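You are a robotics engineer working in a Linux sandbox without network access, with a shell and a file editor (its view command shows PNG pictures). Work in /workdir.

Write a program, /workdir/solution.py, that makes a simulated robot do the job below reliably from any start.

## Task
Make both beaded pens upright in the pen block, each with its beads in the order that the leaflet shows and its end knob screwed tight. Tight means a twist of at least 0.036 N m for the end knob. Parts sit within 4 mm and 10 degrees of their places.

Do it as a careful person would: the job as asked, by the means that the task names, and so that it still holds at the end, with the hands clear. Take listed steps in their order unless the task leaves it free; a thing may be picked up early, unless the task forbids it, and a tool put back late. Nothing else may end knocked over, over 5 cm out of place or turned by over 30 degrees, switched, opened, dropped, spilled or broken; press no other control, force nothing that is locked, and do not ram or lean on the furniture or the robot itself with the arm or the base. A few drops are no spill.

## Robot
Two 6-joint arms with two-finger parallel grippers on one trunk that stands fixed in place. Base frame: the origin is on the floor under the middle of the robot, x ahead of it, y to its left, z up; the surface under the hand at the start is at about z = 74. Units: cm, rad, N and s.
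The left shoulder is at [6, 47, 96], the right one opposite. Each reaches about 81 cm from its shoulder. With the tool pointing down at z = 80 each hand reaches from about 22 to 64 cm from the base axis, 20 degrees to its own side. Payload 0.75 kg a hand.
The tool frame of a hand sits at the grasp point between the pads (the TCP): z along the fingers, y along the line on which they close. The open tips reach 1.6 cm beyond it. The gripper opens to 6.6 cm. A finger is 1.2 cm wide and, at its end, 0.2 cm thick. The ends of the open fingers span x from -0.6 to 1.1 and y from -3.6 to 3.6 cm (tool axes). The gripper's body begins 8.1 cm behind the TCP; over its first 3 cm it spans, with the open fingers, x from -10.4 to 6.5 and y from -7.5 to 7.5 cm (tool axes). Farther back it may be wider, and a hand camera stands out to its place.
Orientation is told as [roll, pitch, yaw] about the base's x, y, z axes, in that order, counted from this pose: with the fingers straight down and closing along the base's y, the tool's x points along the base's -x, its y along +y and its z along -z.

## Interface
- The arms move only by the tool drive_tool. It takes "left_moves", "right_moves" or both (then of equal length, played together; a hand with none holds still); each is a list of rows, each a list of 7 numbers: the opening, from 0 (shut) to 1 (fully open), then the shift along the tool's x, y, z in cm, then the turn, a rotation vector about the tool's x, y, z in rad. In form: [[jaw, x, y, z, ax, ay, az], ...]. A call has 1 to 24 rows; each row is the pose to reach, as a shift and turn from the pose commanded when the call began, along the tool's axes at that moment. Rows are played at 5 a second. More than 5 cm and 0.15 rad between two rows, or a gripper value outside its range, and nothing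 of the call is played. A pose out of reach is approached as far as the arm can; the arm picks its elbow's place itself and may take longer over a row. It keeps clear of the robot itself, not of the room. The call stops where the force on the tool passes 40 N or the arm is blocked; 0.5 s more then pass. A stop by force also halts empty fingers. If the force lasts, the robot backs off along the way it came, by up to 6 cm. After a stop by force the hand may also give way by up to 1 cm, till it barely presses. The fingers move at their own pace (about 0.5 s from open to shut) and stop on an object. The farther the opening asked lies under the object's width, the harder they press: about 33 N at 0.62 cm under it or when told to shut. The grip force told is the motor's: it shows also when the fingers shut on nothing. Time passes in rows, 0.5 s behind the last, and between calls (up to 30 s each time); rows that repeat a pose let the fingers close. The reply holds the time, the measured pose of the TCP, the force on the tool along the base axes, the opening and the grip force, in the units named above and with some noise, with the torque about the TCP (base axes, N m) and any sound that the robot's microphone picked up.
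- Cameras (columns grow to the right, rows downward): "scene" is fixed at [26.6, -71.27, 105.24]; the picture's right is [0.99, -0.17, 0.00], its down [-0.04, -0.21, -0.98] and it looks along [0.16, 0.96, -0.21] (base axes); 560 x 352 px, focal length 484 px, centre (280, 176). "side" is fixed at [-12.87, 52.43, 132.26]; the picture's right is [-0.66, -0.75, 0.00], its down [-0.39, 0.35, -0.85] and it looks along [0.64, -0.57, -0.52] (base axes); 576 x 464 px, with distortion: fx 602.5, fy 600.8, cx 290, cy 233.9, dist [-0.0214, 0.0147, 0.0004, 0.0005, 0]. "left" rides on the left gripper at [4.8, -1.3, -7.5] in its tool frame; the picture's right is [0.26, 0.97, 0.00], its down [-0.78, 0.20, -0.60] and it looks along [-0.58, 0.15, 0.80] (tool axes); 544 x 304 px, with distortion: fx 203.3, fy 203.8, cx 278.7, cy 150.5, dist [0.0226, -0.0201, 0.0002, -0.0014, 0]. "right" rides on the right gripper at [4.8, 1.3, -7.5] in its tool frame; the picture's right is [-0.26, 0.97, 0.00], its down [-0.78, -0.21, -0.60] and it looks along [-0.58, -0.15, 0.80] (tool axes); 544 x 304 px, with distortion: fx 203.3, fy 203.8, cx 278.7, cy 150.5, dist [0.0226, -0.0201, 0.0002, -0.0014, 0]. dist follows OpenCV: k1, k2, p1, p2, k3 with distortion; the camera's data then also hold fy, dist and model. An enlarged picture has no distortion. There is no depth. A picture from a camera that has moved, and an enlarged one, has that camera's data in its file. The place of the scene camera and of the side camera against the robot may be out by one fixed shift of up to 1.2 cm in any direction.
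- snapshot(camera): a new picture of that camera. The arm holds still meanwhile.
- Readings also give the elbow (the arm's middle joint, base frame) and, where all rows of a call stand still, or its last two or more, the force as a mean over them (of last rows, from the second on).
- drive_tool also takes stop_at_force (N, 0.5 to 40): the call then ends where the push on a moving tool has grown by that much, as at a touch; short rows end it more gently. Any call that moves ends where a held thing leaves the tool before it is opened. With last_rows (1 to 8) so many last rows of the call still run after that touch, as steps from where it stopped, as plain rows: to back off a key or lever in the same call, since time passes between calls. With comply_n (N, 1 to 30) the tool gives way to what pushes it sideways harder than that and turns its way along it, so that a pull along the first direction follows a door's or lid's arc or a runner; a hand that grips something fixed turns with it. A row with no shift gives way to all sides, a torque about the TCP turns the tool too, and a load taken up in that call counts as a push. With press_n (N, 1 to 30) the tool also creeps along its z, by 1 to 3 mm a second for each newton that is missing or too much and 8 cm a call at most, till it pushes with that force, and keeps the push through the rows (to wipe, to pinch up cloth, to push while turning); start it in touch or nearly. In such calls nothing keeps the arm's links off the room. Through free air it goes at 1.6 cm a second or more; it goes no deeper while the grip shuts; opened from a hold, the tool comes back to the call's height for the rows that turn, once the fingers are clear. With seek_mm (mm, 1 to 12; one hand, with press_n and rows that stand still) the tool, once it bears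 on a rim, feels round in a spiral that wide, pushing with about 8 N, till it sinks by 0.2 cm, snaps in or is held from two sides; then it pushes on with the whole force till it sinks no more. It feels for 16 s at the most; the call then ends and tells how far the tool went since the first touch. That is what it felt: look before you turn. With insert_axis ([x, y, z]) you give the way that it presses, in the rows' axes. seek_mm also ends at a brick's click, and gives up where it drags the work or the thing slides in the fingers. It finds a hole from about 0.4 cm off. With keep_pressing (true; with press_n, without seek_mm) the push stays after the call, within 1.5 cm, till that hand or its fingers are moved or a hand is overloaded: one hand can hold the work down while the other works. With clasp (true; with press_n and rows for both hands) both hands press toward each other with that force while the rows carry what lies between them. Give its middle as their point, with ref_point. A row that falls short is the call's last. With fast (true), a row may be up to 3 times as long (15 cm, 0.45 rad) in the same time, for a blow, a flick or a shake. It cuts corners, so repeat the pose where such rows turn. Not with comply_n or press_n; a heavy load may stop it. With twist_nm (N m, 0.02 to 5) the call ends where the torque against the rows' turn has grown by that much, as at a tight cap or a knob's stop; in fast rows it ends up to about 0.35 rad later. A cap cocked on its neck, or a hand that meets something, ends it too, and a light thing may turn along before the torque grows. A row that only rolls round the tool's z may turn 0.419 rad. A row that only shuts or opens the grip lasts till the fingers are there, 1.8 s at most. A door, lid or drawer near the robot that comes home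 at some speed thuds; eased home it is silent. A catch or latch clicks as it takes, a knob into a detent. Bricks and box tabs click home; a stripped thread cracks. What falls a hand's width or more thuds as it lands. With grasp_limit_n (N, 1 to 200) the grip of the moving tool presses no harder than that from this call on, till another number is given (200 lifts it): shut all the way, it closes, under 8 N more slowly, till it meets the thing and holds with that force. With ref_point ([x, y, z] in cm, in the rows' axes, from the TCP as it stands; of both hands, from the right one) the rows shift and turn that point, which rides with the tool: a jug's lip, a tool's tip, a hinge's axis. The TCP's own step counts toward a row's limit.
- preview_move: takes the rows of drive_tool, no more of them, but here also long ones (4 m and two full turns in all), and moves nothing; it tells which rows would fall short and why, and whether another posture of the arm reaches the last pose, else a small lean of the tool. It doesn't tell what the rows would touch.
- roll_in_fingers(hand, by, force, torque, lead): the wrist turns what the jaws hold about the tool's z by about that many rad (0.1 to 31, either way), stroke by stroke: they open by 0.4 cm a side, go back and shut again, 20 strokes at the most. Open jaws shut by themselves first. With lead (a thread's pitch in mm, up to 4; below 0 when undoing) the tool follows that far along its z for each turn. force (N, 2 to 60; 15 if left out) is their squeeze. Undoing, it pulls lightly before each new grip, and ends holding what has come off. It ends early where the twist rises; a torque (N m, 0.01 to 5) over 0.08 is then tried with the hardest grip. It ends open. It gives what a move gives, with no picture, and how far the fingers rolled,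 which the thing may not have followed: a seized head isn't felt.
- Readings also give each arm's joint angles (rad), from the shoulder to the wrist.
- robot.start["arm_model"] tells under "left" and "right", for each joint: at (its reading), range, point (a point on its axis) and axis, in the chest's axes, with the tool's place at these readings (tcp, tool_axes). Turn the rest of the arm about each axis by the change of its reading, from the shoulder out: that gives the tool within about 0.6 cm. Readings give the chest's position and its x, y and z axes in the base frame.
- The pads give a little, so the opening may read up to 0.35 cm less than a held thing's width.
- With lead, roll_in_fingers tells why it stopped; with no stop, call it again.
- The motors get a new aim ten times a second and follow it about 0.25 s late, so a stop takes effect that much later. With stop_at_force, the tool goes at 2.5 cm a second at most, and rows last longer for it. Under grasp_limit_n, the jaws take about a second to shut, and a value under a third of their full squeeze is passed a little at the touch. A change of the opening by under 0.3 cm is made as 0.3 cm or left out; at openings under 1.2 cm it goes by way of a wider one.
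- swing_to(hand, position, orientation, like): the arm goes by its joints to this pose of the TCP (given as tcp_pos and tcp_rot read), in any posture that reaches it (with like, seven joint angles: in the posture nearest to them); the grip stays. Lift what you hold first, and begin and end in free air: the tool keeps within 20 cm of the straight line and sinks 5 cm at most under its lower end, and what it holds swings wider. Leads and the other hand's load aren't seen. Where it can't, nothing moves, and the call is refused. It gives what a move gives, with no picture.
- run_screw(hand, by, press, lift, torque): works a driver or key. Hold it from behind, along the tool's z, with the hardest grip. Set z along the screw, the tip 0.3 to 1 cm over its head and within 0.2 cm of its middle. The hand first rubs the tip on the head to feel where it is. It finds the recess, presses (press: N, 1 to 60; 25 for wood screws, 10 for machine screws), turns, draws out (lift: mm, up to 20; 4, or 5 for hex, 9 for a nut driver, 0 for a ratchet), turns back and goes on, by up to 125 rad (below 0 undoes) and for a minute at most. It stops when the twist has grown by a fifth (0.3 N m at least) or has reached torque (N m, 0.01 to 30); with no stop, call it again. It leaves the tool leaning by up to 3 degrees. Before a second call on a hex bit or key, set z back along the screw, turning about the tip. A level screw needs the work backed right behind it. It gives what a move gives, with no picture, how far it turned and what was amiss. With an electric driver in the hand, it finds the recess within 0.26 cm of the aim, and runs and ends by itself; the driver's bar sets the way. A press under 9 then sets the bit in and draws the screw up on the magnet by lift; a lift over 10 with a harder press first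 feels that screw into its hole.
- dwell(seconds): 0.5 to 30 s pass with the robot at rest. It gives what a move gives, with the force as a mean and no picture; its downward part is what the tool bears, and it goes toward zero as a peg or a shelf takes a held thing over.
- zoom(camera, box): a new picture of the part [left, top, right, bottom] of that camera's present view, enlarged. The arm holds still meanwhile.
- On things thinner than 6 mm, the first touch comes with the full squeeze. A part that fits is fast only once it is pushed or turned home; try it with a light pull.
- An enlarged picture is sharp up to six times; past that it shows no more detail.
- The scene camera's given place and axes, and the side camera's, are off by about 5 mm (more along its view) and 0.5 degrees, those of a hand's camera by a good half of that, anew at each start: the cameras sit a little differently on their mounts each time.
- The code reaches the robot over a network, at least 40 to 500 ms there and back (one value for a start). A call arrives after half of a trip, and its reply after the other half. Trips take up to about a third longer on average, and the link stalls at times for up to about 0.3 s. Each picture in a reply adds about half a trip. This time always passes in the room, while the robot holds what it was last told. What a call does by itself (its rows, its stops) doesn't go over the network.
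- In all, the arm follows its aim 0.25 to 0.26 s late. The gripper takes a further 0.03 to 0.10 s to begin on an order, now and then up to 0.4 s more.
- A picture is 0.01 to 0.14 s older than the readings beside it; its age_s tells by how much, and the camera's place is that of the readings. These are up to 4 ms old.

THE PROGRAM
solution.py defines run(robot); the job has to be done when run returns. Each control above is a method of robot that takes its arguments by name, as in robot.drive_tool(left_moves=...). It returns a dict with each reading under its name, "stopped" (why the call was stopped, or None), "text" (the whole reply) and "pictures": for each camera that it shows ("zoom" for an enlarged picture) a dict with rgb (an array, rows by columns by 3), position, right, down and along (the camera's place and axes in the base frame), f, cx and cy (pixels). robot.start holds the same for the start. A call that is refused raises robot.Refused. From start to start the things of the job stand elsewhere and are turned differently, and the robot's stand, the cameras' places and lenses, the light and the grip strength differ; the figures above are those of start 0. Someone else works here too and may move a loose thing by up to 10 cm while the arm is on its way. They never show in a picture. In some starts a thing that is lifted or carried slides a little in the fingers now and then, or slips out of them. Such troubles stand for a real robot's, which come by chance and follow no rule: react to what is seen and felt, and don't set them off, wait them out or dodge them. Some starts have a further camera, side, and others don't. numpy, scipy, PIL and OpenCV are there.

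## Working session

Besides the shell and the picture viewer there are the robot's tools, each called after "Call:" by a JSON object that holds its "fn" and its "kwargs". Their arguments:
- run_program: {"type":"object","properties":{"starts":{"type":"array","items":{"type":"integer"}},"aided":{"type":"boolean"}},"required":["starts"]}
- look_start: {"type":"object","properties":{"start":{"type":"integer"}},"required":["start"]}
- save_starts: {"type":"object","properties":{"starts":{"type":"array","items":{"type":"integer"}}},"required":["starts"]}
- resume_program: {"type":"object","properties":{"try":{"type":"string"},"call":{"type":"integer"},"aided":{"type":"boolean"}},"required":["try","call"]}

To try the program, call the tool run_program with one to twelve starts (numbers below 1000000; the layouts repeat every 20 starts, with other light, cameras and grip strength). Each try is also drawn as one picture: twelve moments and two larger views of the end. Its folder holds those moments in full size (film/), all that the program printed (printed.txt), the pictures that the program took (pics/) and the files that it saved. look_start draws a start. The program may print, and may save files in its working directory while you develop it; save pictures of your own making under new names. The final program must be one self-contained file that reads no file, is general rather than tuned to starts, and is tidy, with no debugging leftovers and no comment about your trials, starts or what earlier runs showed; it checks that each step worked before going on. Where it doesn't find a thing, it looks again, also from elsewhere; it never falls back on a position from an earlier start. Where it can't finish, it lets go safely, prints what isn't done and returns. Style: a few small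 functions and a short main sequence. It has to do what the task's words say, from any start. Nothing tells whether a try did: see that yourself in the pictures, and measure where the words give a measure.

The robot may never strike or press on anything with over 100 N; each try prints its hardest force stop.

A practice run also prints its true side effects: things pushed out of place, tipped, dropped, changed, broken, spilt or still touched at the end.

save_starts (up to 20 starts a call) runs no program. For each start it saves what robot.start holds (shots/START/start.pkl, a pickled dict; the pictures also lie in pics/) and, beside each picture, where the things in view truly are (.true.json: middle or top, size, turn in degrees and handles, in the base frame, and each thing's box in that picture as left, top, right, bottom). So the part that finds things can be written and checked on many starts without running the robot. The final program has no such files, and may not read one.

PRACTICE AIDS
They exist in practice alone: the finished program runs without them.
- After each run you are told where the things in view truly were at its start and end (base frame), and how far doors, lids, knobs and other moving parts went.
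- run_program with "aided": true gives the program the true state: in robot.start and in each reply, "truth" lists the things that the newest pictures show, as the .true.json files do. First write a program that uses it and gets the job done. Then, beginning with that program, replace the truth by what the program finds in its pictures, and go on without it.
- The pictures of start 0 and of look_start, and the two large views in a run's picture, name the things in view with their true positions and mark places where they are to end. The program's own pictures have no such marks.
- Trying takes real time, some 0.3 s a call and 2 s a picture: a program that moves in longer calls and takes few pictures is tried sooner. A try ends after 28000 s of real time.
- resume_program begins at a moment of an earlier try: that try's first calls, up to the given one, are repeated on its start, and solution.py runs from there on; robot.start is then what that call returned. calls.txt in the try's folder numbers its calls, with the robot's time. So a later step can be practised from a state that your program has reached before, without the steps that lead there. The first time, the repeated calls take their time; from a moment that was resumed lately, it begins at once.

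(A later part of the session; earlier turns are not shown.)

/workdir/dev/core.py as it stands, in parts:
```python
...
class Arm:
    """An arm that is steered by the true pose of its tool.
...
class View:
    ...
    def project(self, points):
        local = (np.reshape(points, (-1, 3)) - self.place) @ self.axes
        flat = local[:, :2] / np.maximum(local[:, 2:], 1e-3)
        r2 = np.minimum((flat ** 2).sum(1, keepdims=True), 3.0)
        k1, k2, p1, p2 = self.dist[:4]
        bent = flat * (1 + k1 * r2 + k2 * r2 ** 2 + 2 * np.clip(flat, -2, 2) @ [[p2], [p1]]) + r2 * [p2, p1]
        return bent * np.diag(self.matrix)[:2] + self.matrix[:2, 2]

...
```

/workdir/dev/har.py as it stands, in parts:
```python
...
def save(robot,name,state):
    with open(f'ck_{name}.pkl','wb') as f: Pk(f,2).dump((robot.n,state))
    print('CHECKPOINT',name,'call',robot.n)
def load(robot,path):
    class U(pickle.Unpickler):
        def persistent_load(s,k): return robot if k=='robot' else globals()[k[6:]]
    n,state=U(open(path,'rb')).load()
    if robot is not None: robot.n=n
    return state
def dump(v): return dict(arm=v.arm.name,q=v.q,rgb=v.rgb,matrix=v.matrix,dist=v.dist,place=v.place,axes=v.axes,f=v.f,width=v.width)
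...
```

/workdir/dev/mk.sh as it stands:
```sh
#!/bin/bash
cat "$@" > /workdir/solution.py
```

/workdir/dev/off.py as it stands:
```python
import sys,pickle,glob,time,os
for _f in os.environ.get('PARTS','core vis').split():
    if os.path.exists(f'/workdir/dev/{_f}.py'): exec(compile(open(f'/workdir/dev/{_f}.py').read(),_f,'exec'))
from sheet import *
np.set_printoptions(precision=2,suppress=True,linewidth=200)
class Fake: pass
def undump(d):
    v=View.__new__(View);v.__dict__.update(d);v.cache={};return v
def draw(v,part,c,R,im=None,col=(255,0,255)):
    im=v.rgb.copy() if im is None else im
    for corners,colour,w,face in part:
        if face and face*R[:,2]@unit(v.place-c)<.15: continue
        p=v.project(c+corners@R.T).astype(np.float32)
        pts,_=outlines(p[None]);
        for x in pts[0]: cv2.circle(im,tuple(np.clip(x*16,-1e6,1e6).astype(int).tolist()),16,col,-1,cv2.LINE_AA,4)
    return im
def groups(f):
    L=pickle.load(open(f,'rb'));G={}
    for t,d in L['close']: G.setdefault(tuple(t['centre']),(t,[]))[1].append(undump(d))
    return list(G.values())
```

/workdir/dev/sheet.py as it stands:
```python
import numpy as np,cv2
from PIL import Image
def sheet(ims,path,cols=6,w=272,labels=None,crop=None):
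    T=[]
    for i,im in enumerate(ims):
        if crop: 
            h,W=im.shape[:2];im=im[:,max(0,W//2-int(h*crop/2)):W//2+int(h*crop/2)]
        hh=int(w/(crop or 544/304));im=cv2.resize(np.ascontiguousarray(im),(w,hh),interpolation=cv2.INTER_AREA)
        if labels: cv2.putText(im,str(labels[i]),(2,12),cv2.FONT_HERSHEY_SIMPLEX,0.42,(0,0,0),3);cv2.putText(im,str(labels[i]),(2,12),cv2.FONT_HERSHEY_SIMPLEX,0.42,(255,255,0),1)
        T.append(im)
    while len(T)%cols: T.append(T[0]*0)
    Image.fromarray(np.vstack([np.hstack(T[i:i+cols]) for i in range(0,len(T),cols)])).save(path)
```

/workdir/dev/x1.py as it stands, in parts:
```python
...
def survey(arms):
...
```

View /workdir/v/mos.png

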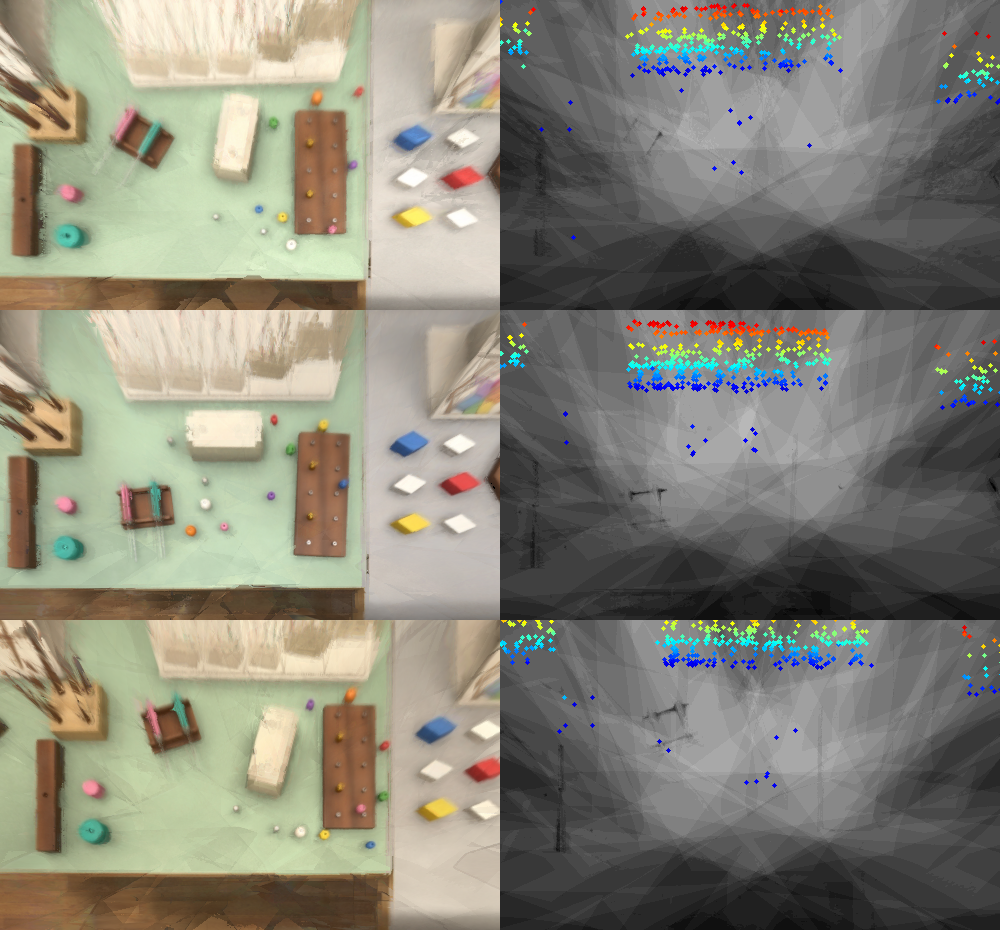

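```bash
cd /workdir && cat > dev/e14.py <<'EOF'
def run(robot):
    arms=[Arm(robot,h) for h in('left','right')]
    views=survey(arms)
    T={}
    for c in('scene','left','right'):
        for t in robot.snapshot(camera=c)['truth']: T[tuple(t['centre'])]=t
    pickle.dump(dict(views=[dump(v) for v in views],errors=[a.errors for a in arms],truth=list(T.values()),start=robot.start),open('log.pkl','wb'))
EOF
dev/mk.sh dev/core.py dev/vis.py dev/har.py dev/x1.py dev/e14.py; df -h /workdir | tail -1
```

```text
/dev/vda        252G  2.3G   79G   3% /
```

Call:
{"fn": "run_program", "kwargs": {"starts": [1,2,3,5,6,8,10,12,13,15,16,18], "aided": true}}

```text
start 1: the program ran to its end; ended at 103 s after 55 calls; force stops 0; side effects: none; picture: runs/027_start1/film.png
truly, at the start (base frame, cm): pen block middle [49.6, -1.6, 75.9], turned -84.0 degrees; round bead middle [41.9, -14.0, 74.8], turned 128.0 degrees; spacer bead middle [40.9, -17.4, 75.8], turned -90.0 degrees; large bead middle [62.0, -18.5, 75.0], turned -34.0 degrees; faceted bead middle [58.2, -4.6, 74.7], turned 36.0 degrees; round bead middle [28.5, -23.0, 74.7], turned -114.0 degrees; pen blank middle [42.1, 21.0, 76.2], turned -84.0 degrees; faceted bead middle [57.6, -8.7, 74.7], turned -86.0 degrees; round bead middle [35.5, -23.1, 76.0], turned 95.0 degrees; large bead middle [38.1, -7.5, 75.0], turned -3.0 degrees; spacer bead middle [50.9, -17.4, 75.8], turned -90.0 degrees; round bead middle [63.7, -25.9, 74.7], turned -79.0 degrees; pen blank middle [42.7, 15.5, 76.2], turned -84.0 degrees; end knob middle [30.8, -10.9, 74.7], turned -61.0 degrees; end knob middle [35.3, -1.7, 74.7], turned 40.0 degrees; bead board middle [45.9, -20.0, 74.9], turned -90.0 degrees
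truly, at the end (base frame, cm): pen block middle [49.6, -1.6, 75.9], turned -84.0 degrees; round bead middle [41.9, -14.0, 74.8], turned 128.0 degrees; spacer bead middle [40.9, -17.4, 75.8], turned -90.0 degrees; large bead middle [62.0, -18.5, 75.0], turned -34.0 degrees; faceted bead middle [58.2, -4.6, 74.7], turned 36.0 degrees; round bead middle [28.5, -23.0, 74.7], turned -114.0 degrees; pen blank middle [42.1, 21.0, 76.2], turned -84.0 degrees; faceted bead middle [57.6, -8.7, 74.7], turned -86.0 degrees; round bead middle [35.5, -23.1, 76.0], turned 95.0 degrees; large bead middle [38.1, -7.5, 75.0], turned -3.0 degrees; spacer bead middle [50.9, -17.4, 75.8], turned -90.0 degrees; round bead middle [63.7, -25.9, 74.7], turned -79.0 degrees; pen blank middle [42.7, 15.5, 76.2], turned -84.0 degrees; end knob middle [30.8, -10.9, 74.7], turned -61.0 degrees; end knob middle [35.3, -1.7, 74.7], turned 40.0 degrees; spacer ring middle [32.4, 31.5, 75.0], turned -90.0 degrees
813 3639 0.21800499663808065

start 2: the program ran to its end; ended at 88 s after 55 calls; force stops 0; side effects: none; picture: runs/027_start2/film.png
truly, at the start (base frame, cm): pen block middle [56.5, 3.9, 75.9], turned 102.0 degrees; round bead middle [56.4, -12.6, 74.7], turned -101.0 degrees; spacer bead middle [40.9, -17.4, 75.8], turned -90.0 degrees; large bead middle [31.9, -16.3, 75.0], turned -21.0 degrees; faceted bead middle [53.1, -26.9, 74.7], turned 128.0 degrees; round bead middle [42.9, 3.2, 74.7], turned 156.0 degrees; pen blank middle [36.0, 18.9, 76.2], turned -104.0 degrees; faceted bead middle [47.6, -8.3, 74.7], turned 13.0 degrees; round bead middle [61.0, -21.8, 74.7], turned 127.0 degrees; large bead middle [41.3, -10.5, 75.0], turned 71.0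 degrees; spacer bead middle [50.9, -17.4, 75.8], turned -90.0 degrees; round bead middle [31.0, -27.0, 74.7], turned 79.0 degrees; pen blank middle [34.6, 13.5, 76.2], turned -104.0 degrees; end knob middle [31.1, 0.5, 74.7], turned -120.0 degrees; end knob middle [48.5, -1.2, 74.7], turned -89.0 degrees; pen rest middle [38.4, 15.5, 75.0], turned -104.0 degrees
truly, at the end (base frame, cm): pen block middle [56.5, 3.9, 75.9], turned 102.0 degrees; round bead middle [56.4, -12.6, 74.7], turned -101.0 degrees; spacer bead middle [40.9, -17.4, 75.8], turned -90.0 degrees; large bead middle [31.9, -16.3, 75.0], turned -21.0 degrees; faceted bead middle [53.1, -26.9, 74.7], turned 128.0 degrees; round bead middle [42.9, 3.2, 74.7], turned 156.0 degrees; pen blank middle [36.0, 18.9, 76.2], turned -104.0 degrees; faceted bead middle [47.6, -8.3, 74.7], turned 13.0 degrees; round bead middle [61.0, -21.8, 74.7], turned 127.0 degrees; large bead middle [41.3, -10.5, 75.0], turned 71.0 degrees; spacer bead middle [50.9, -17.4, 75.8], turned -90.0 degrees; round bead middle [31.0, -27.0, 74.7], turned 79.0 degrees; pen blank middle [34.6, 13.5, 76.2], turned -104.0 degrees; end knob middle [31.1, 0.5, 74.7], turned -120.0 degrees; end knob middle [48.5, -1.2, 74.7], turned -89.0 degrees; spacer ring middle [32.4, 31.5, 75.0], turned -90.0 degrees
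751 3310 0.20834490498819866

start 3: the program ran to its end; ended at 101 s after 55 calls; force stops 0; side effects: none; picture: runs/027_start3/film.png
truly, at the start (base frame, cm): pen block middle [55.8, 15.2, 75.9], turned -89.0 degrees; round bead middle [31.7, -6.4, 74.7], turned -152.0 degrees; spacer bead middle [40.9, -12.4, 75.8], turned -90.0 degrees; large bead middle [35.5, -5.0, 75.0], turned 174.0 degrees; faceted bead middle [31.2, -15.0, 74.7], turned 178.0 degrees; round bead middle [52.1, -2.1, 74.7], turned 12.0 degrees; pen blank middle [37.9, 23.8, 76.2], turned -101.0 degrees; faceted bead middle [60.6, -7.6, 74.7], turned 85.0 degrees; round bead middle [54.3, 3.1, 74.7], turned 118.0 degrees; large bead middle [44.4, -23.7, 75.0], turned -170.0 degrees; spacer bead middle [50.9, -12.4, 75.8], turned -90.0 degrees; round bead middle [48.5, 3.0, 74.7], turned 118.0 degrees; pen blank middle [36.8, 18.3, 76.2], turned -101.0 degrees; end knob middle [45.5, 9.5, 74.7], turned -99.0 degrees; end knob middle [39.5, 11.6, 74.7], turned -43.0 degrees; pen rest middle [40.4, 20.4, 75.0], turned -101.0 degrees
truly, at the end (base frame, cm): pen block middle [55.8, 15.2, 75.9], turned -89.0 degrees; round bead middle [31.7, -6.4, 74.7], turned -152.0 degrees; spacer bead middle [40.9, -12.4, 75.8], turned -90.0 degrees; large bead middle [35.5, -5.0, 75.0], turned 174.0 degrees; faceted bead middle [31.2, -15.0, 74.7], turned 178.0 degrees; round bead middle [52.1, -2.1, 74.7], turned 12.0 degrees; pen blank middle [37.9, 23.8, 76.2], turned -101.0 degrees; faceted bead middle [60.6, -7.6, 74.7], turned 85.0 degrees; round bead middle [54.3, 3.1, 74.7], turned 118.0 degrees; large bead middle [44.4, -23.7, 75.0], turned -170.0 degrees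; spacer bead middle [50.9, -12.4, 75.8], turned -90.0 degrees; round bead middle [48.5, 3.0, 74.7], turned 118.0 degrees; pen blank middle [36.8, 18.3, 76.2], turned -101.0 degrees; end knob middle [45.5, 9.5, 74.7], turned -99.0 degrees; end knob middle [39.5, 11.6, 74.7], turned -43.0 degrees; spacer ring middle [32.4, 36.5, 75.0], turned -90.0 degrees
683 2906 0.2150437619505575

start 5: the program ran to its end; ended at 92 s after 55 calls; force stops 0; side effects: none; picture: runs/027_start5/film.png
truly, at the start (base frame, cm): pen block middle [42.8, -10.8, 75.9], turned -89.0 degrees; round bead middle [48.9, -17.7, 74.7], turned 68.0 degrees; spacer bead middle [40.9, -22.4, 75.8], turned -90.0 degrees; large bead middle [30.6, -10.3, 75.0], turned -145.0 degrees; faceted bead middle [36.2, -4.4, 74.7], turned -131.0 degrees; round bead middle [32.3, -27.3, 74.7], turned 169.0 degrees; pen blank middle [43.4, 10.0, 76.2], turned -99.0 degrees; faceted bead middle [50.7, -26.2, 75.6], turned -122.0 degrees; round bead middle [35.3, -14.6, 74.7], turned -149.0 degrees; large bead middle [51.6, -9.4, 75.0], turned -140.0 degrees; spacer bead middle [50.9, -22.4, 75.8], turned -90.0 degrees; round bead middle [61.0, -25.7, 74.7], turned -78.0 degrees; pen blank middle [42.5, 4.4, 76.2], turned -99.0 degrees; end knob middle [29.4, -6.4, 74.7], turned 83.0 degrees; end knob middle [36.6, -8.4, 74.7], turned -83.0 degrees; pen rest middle [46.0, 6.7, 75.0], turned -99.0 degrees
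truly, at the end (base frame, cm): pen block middle [42.8, -10.8, 75.9], turned -89.0 degrees; round bead middle [48.9, -17.7, 74.7], turned 68.0 degrees; spacer bead middle [40.9, -22.4, 75.8], turned -90.0 degrees; large bead middle [30.6, -10.3, 75.0], turned -145.0 degrees; faceted bead middle [36.2, -4.4, 74.7], turned -131.0 degrees; round bead middle [32.3, -27.3, 74.7], turned 169.0 degrees; pen blank middle [43.4, 10.0, 76.2], turned -99.0 degrees; faceted bead middle [50.7, -26.2, 75.6], turned -122.0 degrees; round bead middle [35.3, -14.6, 74.7], turned -149.0 degrees; large bead middle [51.6, -9.4, 75.0], turned -140.0 degrees; spacer bead middle [50.9, -22.4, 75.8], turned -90.0 degrees; round bead middle [61.0, -25.7, 74.7], turned -78.0 degrees; pen blank middle [42.5, 4.4, 76.2], turned -99.0 degrees; end knob middle [29.4, -6.4, 74.7], turned 83.0 degrees; end knob middle [36.6, -8.4, 74.7], turned -83.0 degrees; spacer ring middle [32.4, 26.5, 75.0], turned -90.0 degrees
693 2980 0.22272469122203953

start 6: the program ran to its end; ended at 92 s after 55 calls; force stops 0; side effects: none; picture: runs/027_start6/film.png
truly, at the start (base frame, cm): pen block middle [58.5, -5.0, 75.9], turned -85.0 degrees; round bead middle [40.4, -12.4, 74.7], turned -130.0 degrees; spacer bead middle [38.8, -22.1, 75.8], turned -89.0 degrees; large bead middle [45.5, -14.9, 75.0], turned 1.0 degrees; faceted bead middle [47.7, -4.7, 74.7], turned 26.0 degrees; round bead middle [52.1, -30.7, 74.8], turned 174.0 degrees; pen blank middle [53.9, 15.4, 76.2], turned -95.0 degrees; faceted bead middle [37.4, -32.3, 74.7], turned -162.0 degrees; round bead middle [49.0, -12.0, 74.7], turned -18.0 degrees; large bead middle [39.5, -4.6, 75.0], turned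 -32.0 degrees; spacer bead middle [48.8, -22.0, 75.8], turned -89.0 degrees; round bead middle [53.6, -26.9, 76.1], turned -94.0 degrees; pen blank middle [53.4, 9.8, 76.2], turned -95.0 degrees; end knob middle [36.1, 4.9, 74.7], turned 135.0 degrees; end knob middle [43.8, -1.4, 74.7], turned -147.0 degrees; bead board middle [43.8, -24.6, 74.9], turned -89.0 degrees
truly, at the end (base frame, cm): pen block middle [58.5, -5.0, 75.9], turned -85.0 degrees; round bead middle [40.4, -12.4, 74.7], turned -130.0 degrees; spacer bead middle [38.8, -22.1, 75.8], turned -89.0 degrees; large bead middle [45.5, -14.9, 75.0], turned 1.0 degrees; faceted bead middle [47.7, -4.7, 74.7], turned 26.0 degrees; round bead middle [52.1, -30.7, 74.8], turned 174.0 degrees; pen blank middle [53.9, 15.4, 76.2], turned -95.0 degrees; faceted bead middle [37.4, -32.3, 74.7], turned -162.0 degrees; round bead middle [49.0, -12.0, 74.7], turned -18.0 degrees; large bead middle [39.5, -4.6, 75.0], turned -32.0 degrees; spacer bead middle [48.8, -22.0, 75.8], turned -89.0 degrees; round bead middle [53.6, -26.9, 76.1], turned -94.0 degrees; pen blank middle [53.4, 9.8, 76.2], turned -95.0 degrees; end knob middle [36.1, 4.9, 74.7], turned 135.0 degrees; end knob middle [43.8, -1.4, 74.7], turned -147.0 degrees; spacer ring middle [32.4, 26.5, 75.0], turned -90.0 degrees
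679 2894 0.2214389813860561

start 8: the program ran to its end; ended at 91 s after 55 calls; force stops 0; side effects: none; picture: runs/027_start8/film.png
truly, at the start (base frame, cm): pen block middle [40.0, -12.6, 75.9], turned -9.0 degrees; round bead middle [35.6, -38.4, 74.7], turned 88.0 degrees; spacer bead middle [37.0, -27.8, 75.8], turned -91.0 degrees; large bead middle [55.3, -13.7, 75.0], turned 133.0 degrees; faceted bead middle [50.6, -20.0, 74.7], turned -126.0 degrees; round bead middle [30.2, -23.5, 74.7], turned -177.0 degrees; pen blank middle [47.7, 6.9, 76.2], turned -72.0 degrees; faceted bead middle [54.3, -20.0, 74.7], turned -16.0 degrees; round bead middle [43.9, -22.2, 74.7], turned 31.0 degrees; large bead middle [30.8, -20.1, 75.0], turned 172.0 degrees; spacer bead middle [47.0, -28.0, 75.8], turned -91.0 degrees; round bead middle [29.6, -33.1, 75.6], turned 67.0 degrees; pen blank middle [49.5, 1.6, 76.2], turned -72.0 degrees; end knob middle [49.5, 15.5, 74.7], turned -136.0 degrees; end knob middle [46.2, -20.6, 74.7], turned 76.0 degrees; yarn peg middle [48.6, 21.7, 79.2], turned -90.0 degrees
truly, at the end (base frame, cm): 
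780 3499 0.22116134317234465

start 10: the program ran to its end; ended at 88 s after 55 calls; force stops 0; side effects: none; picture: runs/027_start10/film.png
truly, at the start (base frame, cm): pen block middle [55.2, 5.1, 75.9], turned 90.0 degrees; round bead middle [33.9, 1.6, 74.7], turned -176.0 degrees; spacer bead middle [40.9, -12.4, 75.8], turned -90.0 degrees; large bead middle [28.2, -13.4, 75.0], turned 104.0 degrees; faceted bead middle [47.1, -7.6, 74.7], turned 163.0 degrees; round bead middle [31.8, -20.2, 74.7], turned -21.0 degrees; pen blank middle [43.8, 25.3, 76.2], turned -89.0 degrees; faceted bead middle [60.8, -8.5, 74.7], turned 11.0 degrees; round bead middle [33.2, -6.4, 74.7], turned 35.0 degrees; large bead middle [56.8, -18.7, 75.9], turned -75.0 degrees; spacer bead middle [50.9, -12.4, 75.8], turned -90.0 degrees; round bead middle [37.8, -22.4, 74.7], turned -95.0 degrees; pen blank middle [44.0, 19.7, 76.2], turned -89.0 degrees; end knob middle [43.0, 7.1, 74.7], turned -157.0 degrees; end knob middle [48.4, -0.3, 74.7], turned 37.0 degrees; pen rest middle [47.0, 22.5, 75.0], turned -89.0 degrees
truly, at the end (base frame, cm): pen block middle [55.2, 5.1, 75.9], turned 90.0 degrees; round bead middle [33.9, 1.6, 74.7], turned -176.0 degrees; spacer bead middle [40.9, -12.4, 75.8], turned -90.0 degrees; large bead middle [28.2, -13.4, 75.0], turned 104.0 degrees; faceted bead middle [47.1, -7.6, 74.7], turned 163.0 degrees; round bead middle [31.8, -20.2, 74.7], turned -21.0 degrees; pen blank middle [43.8, 25.3, 76.2], turned -89.0 degrees; faceted bead middle [60.8, -8.5, 74.7], turned 11.0 degrees; round bead middle [33.2, -6.4, 74.7], turned 35.0 degrees; large bead middle [56.8, -18.7, 75.9], turned -75.0 degrees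; spacer bead middle [50.9, -12.4, 75.8], turned -90.0 degrees; round bead middle [37.8, -22.4, 74.7], turned -95.0 degrees; pen blank middle [44.0, 19.7, 76.2], turned -89.0 degrees; end knob middle [43.0, 7.1, 74.7], turned -157.0 degrees; end knob middle [48.4, -0.3, 74.7], turned 37.0 degrees; spacer ring middle [32.4, 36.5, 75.0], turned -90.0 degrees
860 3825 0.21235466122885246

start 12: the program ran to its end; ended at 88 s after 55 calls; force stops 0; side effects: none; picture: runs/027_start12/film.png
truly, at the start (base frame, cm): pen block middle [47.8, -3.3, 75.9], turned 83.0 degrees; round bead middle [37.3, -6.7, 74.8], turned 4.0 degrees; spacer bead middle [40.9, -17.4, 75.8], turned -90.0 degrees; large bead middle [60.0, -14.6, 75.0], turned -64.0 degrees; faceted bead middle [39.7, -26.3, 74.7], turned 38.0 degrees; round bead middle [57.7, -9.0, 74.7], turned -28.0 degrees; pen blank middle [45.4, 17.2, 76.2], turned -92.0 degrees; faceted bead middle [57.8, -3.2, 74.7], turned 165.0 degrees; round bead middle [33.3, -0.7, 74.7], turned -46.0 degrees; large bead middle [49.9, -13.6, 75.0], turned -80.0 degrees; spacer bead middle [50.9, -17.4, 75.8], turned -90.0 degrees; round bead middle [55.9, -27.3, 74.7], turned 17.0 degrees; pen blank middle [45.3, 11.6, 76.2], turned -92.0 degrees; end knob middle [28.7, 18.5, 74.7], turned 62.0 degrees; end knob middle [39.7, -11.4, 74.7], turned 87.0 degrees; bead board middle [45.9, -20.0, 74.9], turned -90.0 degrees
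truly, at the end (base frame, cm): pen block middle [47.8, -3.3, 75.9], turned 83.0 degrees; round bead middle [37.3, -6.7, 74.8], turned 4.0 degrees; spacer bead middle [40.9, -17.4, 75.8], turned -90.0 degrees; large bead middle [60.0, -14.6, 75.0], turned -64.0 degrees; faceted bead middle [39.7, -26.3, 74.7], turned 38.0 degrees; round bead middle [57.7, -9.0, 74.7], turned -28.0 degrees; pen blank middle [45.4, 17.2, 76.2], turned -92.0 degrees; faceted bead middle [57.8, -3.2, 74.7], turned 165.0 degrees; round bead middle [33.3, -0.7, 74.7], turned -46.0 degrees; large bead middle [49.9, -13.6, 75.0], turned -80.0 degrees; spacer bead middle [50.9, -17.4, 75.8], turned -90.0 degrees; round bead middle [55.9, -27.3, 74.7], turned 17.0 degrees; pen blank middle [45.3, 11.6, 76.2], turned -92.0 degrees; end knob middle [28.7, 18.5, 74.7], turned 62.0 degrees; end knob middle [39.7, -11.4, 74.7], turned 87.0 degrees; spacer ring middle [32.4, 31.5, 75.0], turned -90.0 degrees
694 3003 0.2084771410033668

start 13: the program ran to its end; ended at 91 s after 55 calls; force stops 0; side effects: none; picture: runs/027_start13/film.png
truly, at the start (base frame, cm): pen block middle [43.6, 4.4, 75.9], turned 170.0 degrees; round bead middle [30.4, -16.3, 74.7], turned -46.0 degrees; spacer bead middle [40.9, -12.4, 75.8], turned -90.0 degrees; large bead middle [43.7, -7.0, 75.0], turned 117.0 degrees; faceted bead middle [32.2, -12.6, 74.7], turned 144.0 degrees; round bead middle [59.2, -18.9, 74.8], turned 57.0 degrees; pen blank middle [46.0, 21.7, 76.2], turned -57.0 degrees; faceted bead middle [58.1, -7.3, 74.7], turned 4.0 degrees; round bead middle [50.2, -4.9, 74.7], turned 2.0 degrees; large bead middle [43.8, -18.7, 75.9], turned -54.0 degrees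; spacer bead middle [50.9, -12.4, 75.8], turned -90.0 degrees; round bead middle [52.8, -21.8, 74.7], turned 106.0 degrees; pen blank middle [49.0, 16.9, 76.2], turned -57.0 degrees; end knob middle [30.7, 9.4, 74.7], turned 94.0 degrees; end knob middle [32.4, -1.0, 74.7], turned 47.0 degrees; bead board middle [45.9, -15.0, 74.9], turned -90.0 degrees
truly, at the end (base frame, cm): pen block middle [43.6, 4.4, 75.9], turned 170.0 degrees; round bead middle [30.4, -16.3, 74.7], turned -46.0 degrees; spacer bead middle [40.9, -12.4, 75.8], turned -90.0 degrees; large bead middle [43.7, -7.0, 75.0], turned 117.0 degrees; faceted bead middle [32.2, -12.6, 74.7], turned 144.0 degrees; round bead middle [59.2, -18.9, 74.8], turned 57.0 degrees; pen blank middle [46.0, 21.7, 76.2], turned -57.0 degrees; faceted bead middle [58.1, -7.3, 74.7], turned 4.0 degrees; round bead middle [50.2, -4.9, 74.7], turned 2.0 degrees; large bead middle [43.8, -18.7, 75.9], turned -54.0 degrees; spacer bead middle [50.9, -12.4, 75.8], turned -90.0 degrees; round bead middle [52.8, -21.8, 74.7], turned 106.0 degrees; pen blank middle [49.0, 16.9, 76.2], turned -57.0 degrees; end knob middle [30.7, 9.4, 74.7], turned 94.0 degrees; end knob middle [32.4, -1.0, 74.7], turned 47.0 degrees; spacer ring middle [32.4, 36.5, 75.0], turned -90.0 degrees
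837 3784 0.20930405329696838

start 15: the program ran to its end; ended at 88 s after 55 calls; force stops 0; side effects: none; picture: runs/027_start15/film.png
truly, at the start (base frame, cm): pen block middle [53.9, -4.6, 75.9], turned 34.0 degrees; round bead middle [43.0, -2.3, 74.7], turned 124.0 degrees; spacer bead middle [40.9, -22.4, 75.8], turned -90.0 degrees; large bead middle [34.0, -2.6, 75.0], turned -119.0 degrees; faceted bead middle [59.4, -31.8, 74.7], turned 101.0 degrees; round bead middle [41.5, -8.3, 74.7], turned 128.0 degrees; pen blank middle [33.8, 10.7, 76.2], turned -74.0 degrees; faceted bead middle [29.6, -30.9, 74.7], turned 17.0 degrees; round bead middle [34.4, -17.8, 74.7], turned -32.0 degrees; large bead middle [40.3, -12.8, 75.0], turned 117.0 degrees; spacer bead middle [50.9, -22.4, 75.8], turned -90.0 degrees; round bead middle [47.5, -32.1, 74.7], turned 76.0 degrees; pen blank middle [35.3, 5.3, 76.2], turned -74.0 degrees; end knob middle [46.0, 9.9, 74.7], turned -13.0 degrees; end knob middle [38.7, -16.7, 74.7], turned -5.0 degrees; pen rest middle [37.5, 8.9, 75.0], turned -74.0 degrees
truly, at the end (base frame, cm): pen block middle [53.9, -4.6, 75.9], turned 34.0 degrees; round bead middle [43.0, -2.3, 74.7], turned 124.0 degrees; spacer bead middle [40.9, -22.4, 75.8], turned -90.0 degrees; large bead middle [34.0, -2.6, 75.0], turned -119.0 degrees; faceted bead middle [59.4, -31.8, 74.7], turned 101.0 degrees; round bead middle [41.5, -8.3, 74.7], turned 128.0 degrees; pen blank middle [33.8, 10.7, 76.2], turned -74.0 degrees; faceted bead middle [29.6, -30.9, 74.7], turned 17.0 degrees; round bead middle [34.4, -17.8, 74.7], turned -32.0 degrees; large bead middle [40.3, -12.8, 75.0], turned 117.0 degrees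; spacer bead middle [50.9, -22.4, 75.8], turned -90.0 degrees; round bead middle [47.5, -32.1, 74.7], turned 76.0 degrees; pen blank middle [35.3, 5.3, 76.2], turned -74.0 degrees; end knob middle [46.0, 9.9, 74.7], turned -13.0 degrees; end knob middle [38.7, -16.7, 74.7], turned -5.0 degrees; spacer ring middle [32.4, 26.5, 75.0], turned -90.0 degrees
901 4028 0.20156209558078803

start 16: the program ran to its end; ended at 89 s after 55 calls; force stops 0; side effects: none; picture: runs/027_start16/film.png
truly, at the start (base frame, cm): pen block middle [47.7, 3.2, 75.9], turned -96.0 degrees; round bead middle [36.5, 6.0, 74.7], turned -169.0 degrees; spacer bead middle [40.9, -12.4, 75.8], turned -90.0 degrees; large bead middle [54.8, 0.1, 75.0], turned 120.0 degrees; faceted bead middle [60.4, -21.1, 74.7], turned 120.0 degrees; round bead middle [37.6, 0.3, 74.7], turned 1.0 degrees; pen blank middle [37.0, 21.0, 76.2], turned -89.0 degrees; faceted bead middle [29.2, 4.9, 74.7], turned 19.0 degrees; round bead middle [39.2, -4.1, 74.7], turned 34.0 degrees; large bead middle [48.9, -21.6, 75.0], turned 27.0 degrees; spacer bead middle [50.9, -12.4, 75.8], turned -90.0 degrees; round bead middle [50.8, -8.3, 74.7], turned -140.0 degrees; pen blank middle [37.0, 15.4, 76.2], turned -89.0 degrees; end knob middle [57.4, 28.2, 74.7], turned -8.0 degrees; end knob middle [28.5, -2.0, 74.7], turned -167.0 degrees; pen rest middle [40.1, 18.3, 75.0], turned -89.0 degrees
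truly, at the end (base frame, cm): pen block middle [47.7, 3.2, 75.9], turned -96.0 degrees; round bead middle [36.5, 6.0, 74.7], turned -169.0 degrees; spacer bead middle [40.9, -12.4, 75.8], turned -90.0 degrees; large bead middle [54.8, 0.1, 75.0], turned 120.0 degrees; faceted bead middle [60.4, -21.1, 74.7], turned 120.0 degrees; round bead middle [37.6, 0.3, 74.7], turned 1.0 degrees; pen blank middle [37.0, 21.0, 76.2], turned -89.0 degrees; faceted bead middle [29.2, 4.9, 74.7], turned 19.0 degrees; round bead middle [39.2, -4.1, 74.7], turned 34.0 degrees; large bead middle [48.9, -21.6, 75.0], turned 27.0 degrees; spacer bead middle [50.9, -12.4, 75.8], turned -90.0 degrees; round bead middle [50.8, -8.3, 74.7], turned -140.0 degrees; pen blank middle [37.0, 15.4, 76.2], turned -89.0 degrees; end knob middle [57.4, 28.2, 74.7], turned -8.0 degrees; end knob middle [28.5, -2.0, 74.7], turned -167.0 degrees; spacer ring middle [32.4, 36.5, 75.0], turned -90.0 degrees
745 3214 0.20099515795393696

start 18: the program ran to its end; ended at 98 s after 55 calls; force stops 0; side effects: none; picture: runs/027_start18/film.png
truly, at the start (base frame, cm): pen block middle [51.8, 4.1, 75.9], turned 88.0 degrees; round bead middle [44.3, 9.5, 74.7], turned -127.0 degrees; spacer bead middle [40.9, -12.4, 75.8], turned -90.0 degrees; large bead middle [54.2, 15.4, 75.0], turned 75.0 degrees; faceted bead middle [36.7, -7.0, 74.7], turned 126.0 degrees; round bead middle [42.0, -7.3, 74.7], turned 113.0 degrees; pen blank middle [44.7, 28.1, 76.2], turned -77.0 degrees; faceted bead middle [57.6, -6.5, 74.7], turned -93.0 degrees; round bead middle [29.9, -22.3, 74.7], turned 42.0 degrees; large bead middle [39.6, -23.4, 75.0], turned 92.0 degrees; spacer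 bead middle [50.9, -12.4, 75.8], turned -90.0 degrees; round bead middle [63.2, -22.0, 74.7], turned 10.0 degrees; pen blank middle [45.9, 22.6, 76.2], turned -77.0 degrees; end knob middle [29.1, 4.2, 74.7], turned 162.0 degrees; end knob middle [39.2, 7.5, 74.7], turned -97.0 degrees; yarn peg middle [53.6, 36.7, 79.2], turned -90.0 degrees
truly, at the end (base frame, cm): pen block middle [51.8, 4.1, 75.9], turned 88.0 degrees; round bead middle [44.3, 9.5, 74.7], turned -127.0 degrees; spacer bead middle [40.9, -12.4, 75.8], turned -90.0 degrees; large bead middle [54.2, 15.4, 75.0], turned 75.0 degrees; faceted bead middle [36.7, -7.0, 74.7], turned 126.0 degrees; round bead middle [42.0, -7.3, 74.7], turned 113.0 degrees; pen blank middle [44.7, 28.1, 76.2], turned -77.0 degrees; faceted bead middle [57.6, -6.5, 74.7], turned -93.0 degrees; round bead middle [29.9, -22.3, 74.7], turned 42.0 degrees; large bead middle [39.6, -23.4, 75.0], turned 92.0 degrees; spacer bead middle [50.9, -12.4, 75.8], turned -90.0 degrees; round bead middle [63.2, -22.0, 74.7], turned 10.0 degrees; pen blank middle [45.9, 22.6, 76.2], turned -77.0 degrees; end knob middle [29.1, 4.2, 74.7], turned 162.0 degrees; end knob middle [39.2, 7.5, 74.7], turned -97.0 degrees; spacer ring middle [32.4, 36.5, 75.0], turned -90.0 degrees
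752 3216 0.2105607708104709
```

Call:
{"fn": "run_program", "kwargs": {"starts": [17,19], "aided": true}}

```text
start 17: the program ran to its end; ended at 83 s after 55 calls; force stops 0; side effects: none; picture: runs/028_start17/film.png
truly, at the start (base frame, cm): pen block middle [34.8, 3.9, 75.9], turned 5.0 degrees; round bead middle [55.5, 3.2, 74.7], turned 61.0 degrees; spacer bead middle [41.2, -13.1, 75.8], turned -92.0 degrees; large bead middle [45.6, 1.8, 75.0], turned -90.0 degrees; faceted bead middle [51.4, -9.6, 74.7], turned 158.0 degrees; round bead middle [32.1, -6.0, 74.7], turned 44.0 degrees; pen blank middle [44.4, 26.8, 76.2], turned -94.0 degrees; faceted bead middle [50.2, 0.9, 74.7], turned -138.0 degrees; round bead middle [46.2, -18.0, 76.1], turned 34.0 degrees; large bead middle [30.3, -15.1, 75.0], turned -58.0 degrees; spacer bead middle [51.2, -13.4, 75.8], turned -92.0 degrees; round bead middle [38.5, -2.6, 74.7], turned 98.0 degrees; pen blank middle [44.1, 21.2, 76.2], turned -94.0 degrees; end knob middle [44.4, 14.1, 74.7], turned 22.0 degrees; end knob middle [48.2, 2.0, 74.7], turned -87.0 degrees; pen rest middle [47.4, 23.8, 75.0], turned -94.0 degrees
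truly, at the end (base frame, cm): pen block middle [34.8, 3.9, 75.9], turned 5.0 degrees; round bead middle [55.5, 3.2, 74.7], turned 61.0 degrees; spacer bead middle [41.2, -13.1, 75.8], turned -92.0 degrees; large bead middle [45.6, 1.8, 75.0], turned -90.0 degrees; faceted bead middle [51.4, -9.6, 74.7], turned 158.0 degrees; round bead middle [32.1, -6.0, 74.7], turned 44.0 degrees; pen blank middle [44.4, 26.8, 76.2], turned -94.0 degrees; faceted bead middle [50.2, 0.9, 74.7], turned -138.0 degrees; round bead middle [46.2, -18.0, 76.1], turned 34.0 degrees; large bead middle [30.3, -15.1, 75.0], turned -58.0 degrees; spacer bead middle [51.2, -13.4, 75.8], turned -92.0 degrees; round bead middle [38.5, -2.6, 74.7], turned 98.0 degrees; pen blank middle [44.1, 21.2, 76.2], turned -94.0 degrees; end knob middle [44.4, 14.1, 74.7], turned 22.0 degrees; end knob middle [48.2, 2.0, 74.7], turned -87.0 degrees; spacer ring middle [32.4, 36.5, 75.0], turned -90.0 degrees
857 3853 0.20170637751643153

start 19: the program ran to its end; ended at 89 s after 55 calls; force stops 0; side effects: none; picture: runs/028_start19/film.png
truly, at the start (base frame, cm): pen block middle [49.4, 2.4, 75.9], turned 6.0 degrees; round bead middle [53.2, -5.9, 74.7], turned 98.0 degrees; spacer bead middle [41.9, -16.4, 75.8], turned -91.0 degrees; large bead middle [57.8, -7.4, 75.0], turned 118.0 degrees; faceted bead middle [34.8, -15.5, 75.6], turned -79.0 degrees; round bead middle [37.7, -24.9, 74.7], turned -110.0 degrees; pen blank middle [43.1, 22.2, 76.2], turned -74.0 degrees; faceted bead middle [30.7, -24.3, 74.7], turned 154.0 degrees; round bead middle [56.1, -25.4, 74.7], turned 128.0 degrees; large bead middle [34.6, -7.6, 75.0], turned 158.0 degrees; spacer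 bead middle [51.9, -16.6, 75.8], turned -91.0 degrees; round bead middle [35.6, -20.5, 75.6], turned -162.0 degrees; pen blank middle [44.6, 16.8, 76.2], turned -74.0 degrees; end knob middle [33.3, -1.7, 74.7], turned -21.0 degrees; end knob middle [39.8, -7.6, 74.7], turned -88.0 degrees; yarn peg middle [53.6, 31.7, 79.2], turned -90.0 degrees
truly, at the end (base frame, cm): pen block middle [49.4, 2.4, 75.9], turned 6.0 degrees; round bead middle [53.2, -5.9, 74.7], turned 98.0 degrees; spacer bead middle [41.9, -16.4, 75.8], turned -91.0 degrees; large bead middle [57.8, -7.4, 75.0], turned 118.0 degrees; faceted bead middle [34.8, -15.5, 75.6], turned -79.0 degrees; round bead middle [37.7, -24.9, 74.7], turned -110.0 degrees; pen blank middle [43.1, 22.2, 76.2], turned -74.0 degrees; faceted bead middle [30.7, -24.3, 74.7], turned 154.0 degrees; round bead middle [56.1, -25.4, 74.7], turned 128.0 degrees; large bead middle [34.6, -7.6, 75.0], turned 158.0 degrees; spacer bead middle [51.9, -16.6, 75.8], turned -91.0 degrees; round bead middle [35.6, -20.5, 75.6], turned -162.0 degrees; pen blank middle [44.6, 16.8, 76.2], turned -74.0 degrees; end knob middle [33.3, -1.7, 74.7], turned -21.0 degrees; end knob middle [39.8, -7.6, 74.7], turned -88.0 degrees; spacer ring middle [32.4, 31.5, 75.0], turned -90.0 degrees
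797 3508 0.19853754114185593
```

```bash
cd /workdir && ls runs/*/log.pkl && tail -qn1 runs/02[78]*/printed.txt
```

```text
runs/005_start1/log.pkl
runs/005_start12/log.pkl
runs/005_start6/log.pkl
runs/006_start1/log.pkl
runs/007_start1/log.pkl
runs/008_start14/log.pkl
runs/008_start4/log.pkl
runs/009_start0/log.pkl
runs/009_start11/log.pkl
runs/009_start7/log.pkl
runs/009_start9/log.pkl
runs/027_start1/log.pkl
runs/027_start10/log.pkl
runs/027_start12/log.pkl
runs/027_start13/log.pkl
runs/027_start15/log.pkl
runs/027_start16/log.pkl
runs/027_start18/log.pkl
runs/027_start2/log.pkl
runs/027_start3/log.pkl
runs/027_start5/log.pkl
runs/027_start6/log.pkl
runs/027_start8/log.pkl
runs/028_start17/log.pkl
runs/028_start19/log.pkl
813 3639 0.21800499663808065
860 3825 0.21235466122885246
694 3003 0.2084771410033668
837 3784 0.20930405329696838
901 4028 0.20156209558078803
745 3214 0.20099515795393696
752 3216 0.2105607708104709
751 3310 0.20834490498819866
683 2906 0.2150437619505575
693 2980 0.22272469122203953
679 2894 0.2214389813860561
780 3499 0.22116134317234465
857 3853 0.20170637751643153
797 3508 0.19853754114185593
```

```bash
cd /workdir && cat >> dev/off.py <<'EOF'
import json,warnings;warnings.simplefilter('ignore')
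def logfile(s): return [f for f in sorted(glob.glob(f'/workdir/runs/*_start{s}/log.pkl')) if f.split('/')[3][:3] in('008','009','027','028')][-1]
def layout(s):
    L=pickle.load(open(logfile(s),'rb'));T={}
    for f in glob.glob(f'/workdir/shots/{s}/pics/*.true.json'):
        for t in json.load(open(f)): T[tuple(t['centre'])]=t
    return [undump(d) for d in L['views']],list(T.values()),L
EOF
cat > /tmp/b.py <<'EOF'
import os;os.environ['PARTS']='core vis'
exec(open('/workdir/dev/off.py').read())
out=[]
for s in range(20):
    V,T,L=layout(s)
    xs,ys=np.arange(70,22,-.2),np.arange(42,-42,-.2)
    P=np.stack([*np.meshgrid(xs,ys,indexing='ij'),np.full((len(xs),len(ys)),75.)],-1)
    S=[]
    for v in V:
        px=v.project(P).reshape(*P.shape[:2],2).astype(np.float32)
        im=cv2.remap(v.rgb.astype(np.float32),px,None,cv2.INTER_LINEAR,borderValue=(np.nan,)*3)
        im[(im.max(2)<60)|(((P-v.place)@v.axes[:,2])<5)]=np.nan;S.append(im)
    M=np.nan_to_num(np.nanmedian(np.array(S),0)).astype(np.uint8);cv2.putText(M,str(s),(3,16),0,.6,(255,0,0),2);out.append(M)
Image.fromarray(np.vstack([np.hstack(out[i:i+4]) for i in range(0,20,4)])).save('/workdir/v/mos.png')
EOF
time dev/py /tmp/b.py 2>&1 | grep -v Warn
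```

```text
Traceback (most recent call last):
  File "/tmp/b.py", line 5, in <module>
    V,T,L=layout(s)
          ~~~~~~^^^
  File "<string>", line 26, in layout
TypeError: string indices must be integers, not 'str'
real	0m0.608s
user	0m0.426s
sys	0m0.104s
```

View /workdir/v/mos.png

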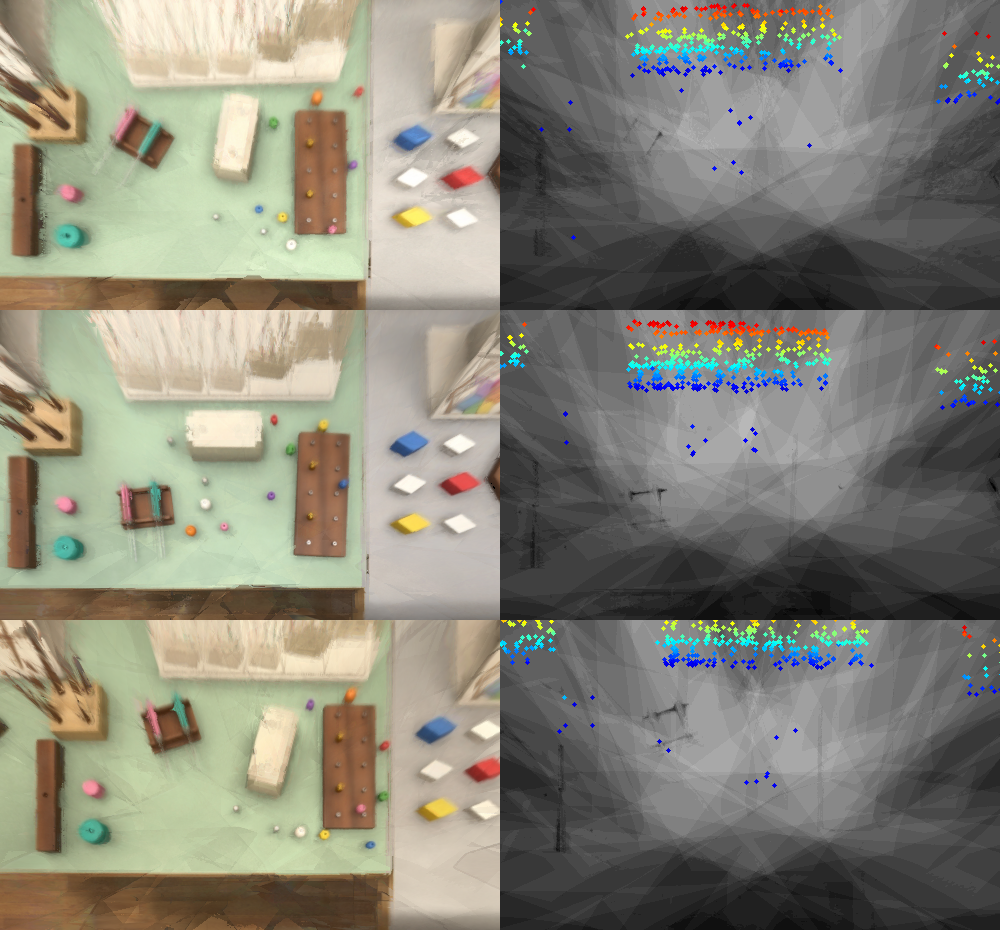

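```bash
cd /workdir && python3 -c "
import json;d=json.load(open('shots/0/pics/000_side.true.json'));print(d.keys())" && sed -i "s/for t in json.load(open(f)): /for t in json.load(open(f))['things']: /" dev/off.py && time dev/py /tmp/b.py 2>&1 | grep -v Warn
```

```text
dict_keys(['time_s', 'things'])
real	0m15.111s
user	0m13.512s
sys	0m1.077s
```

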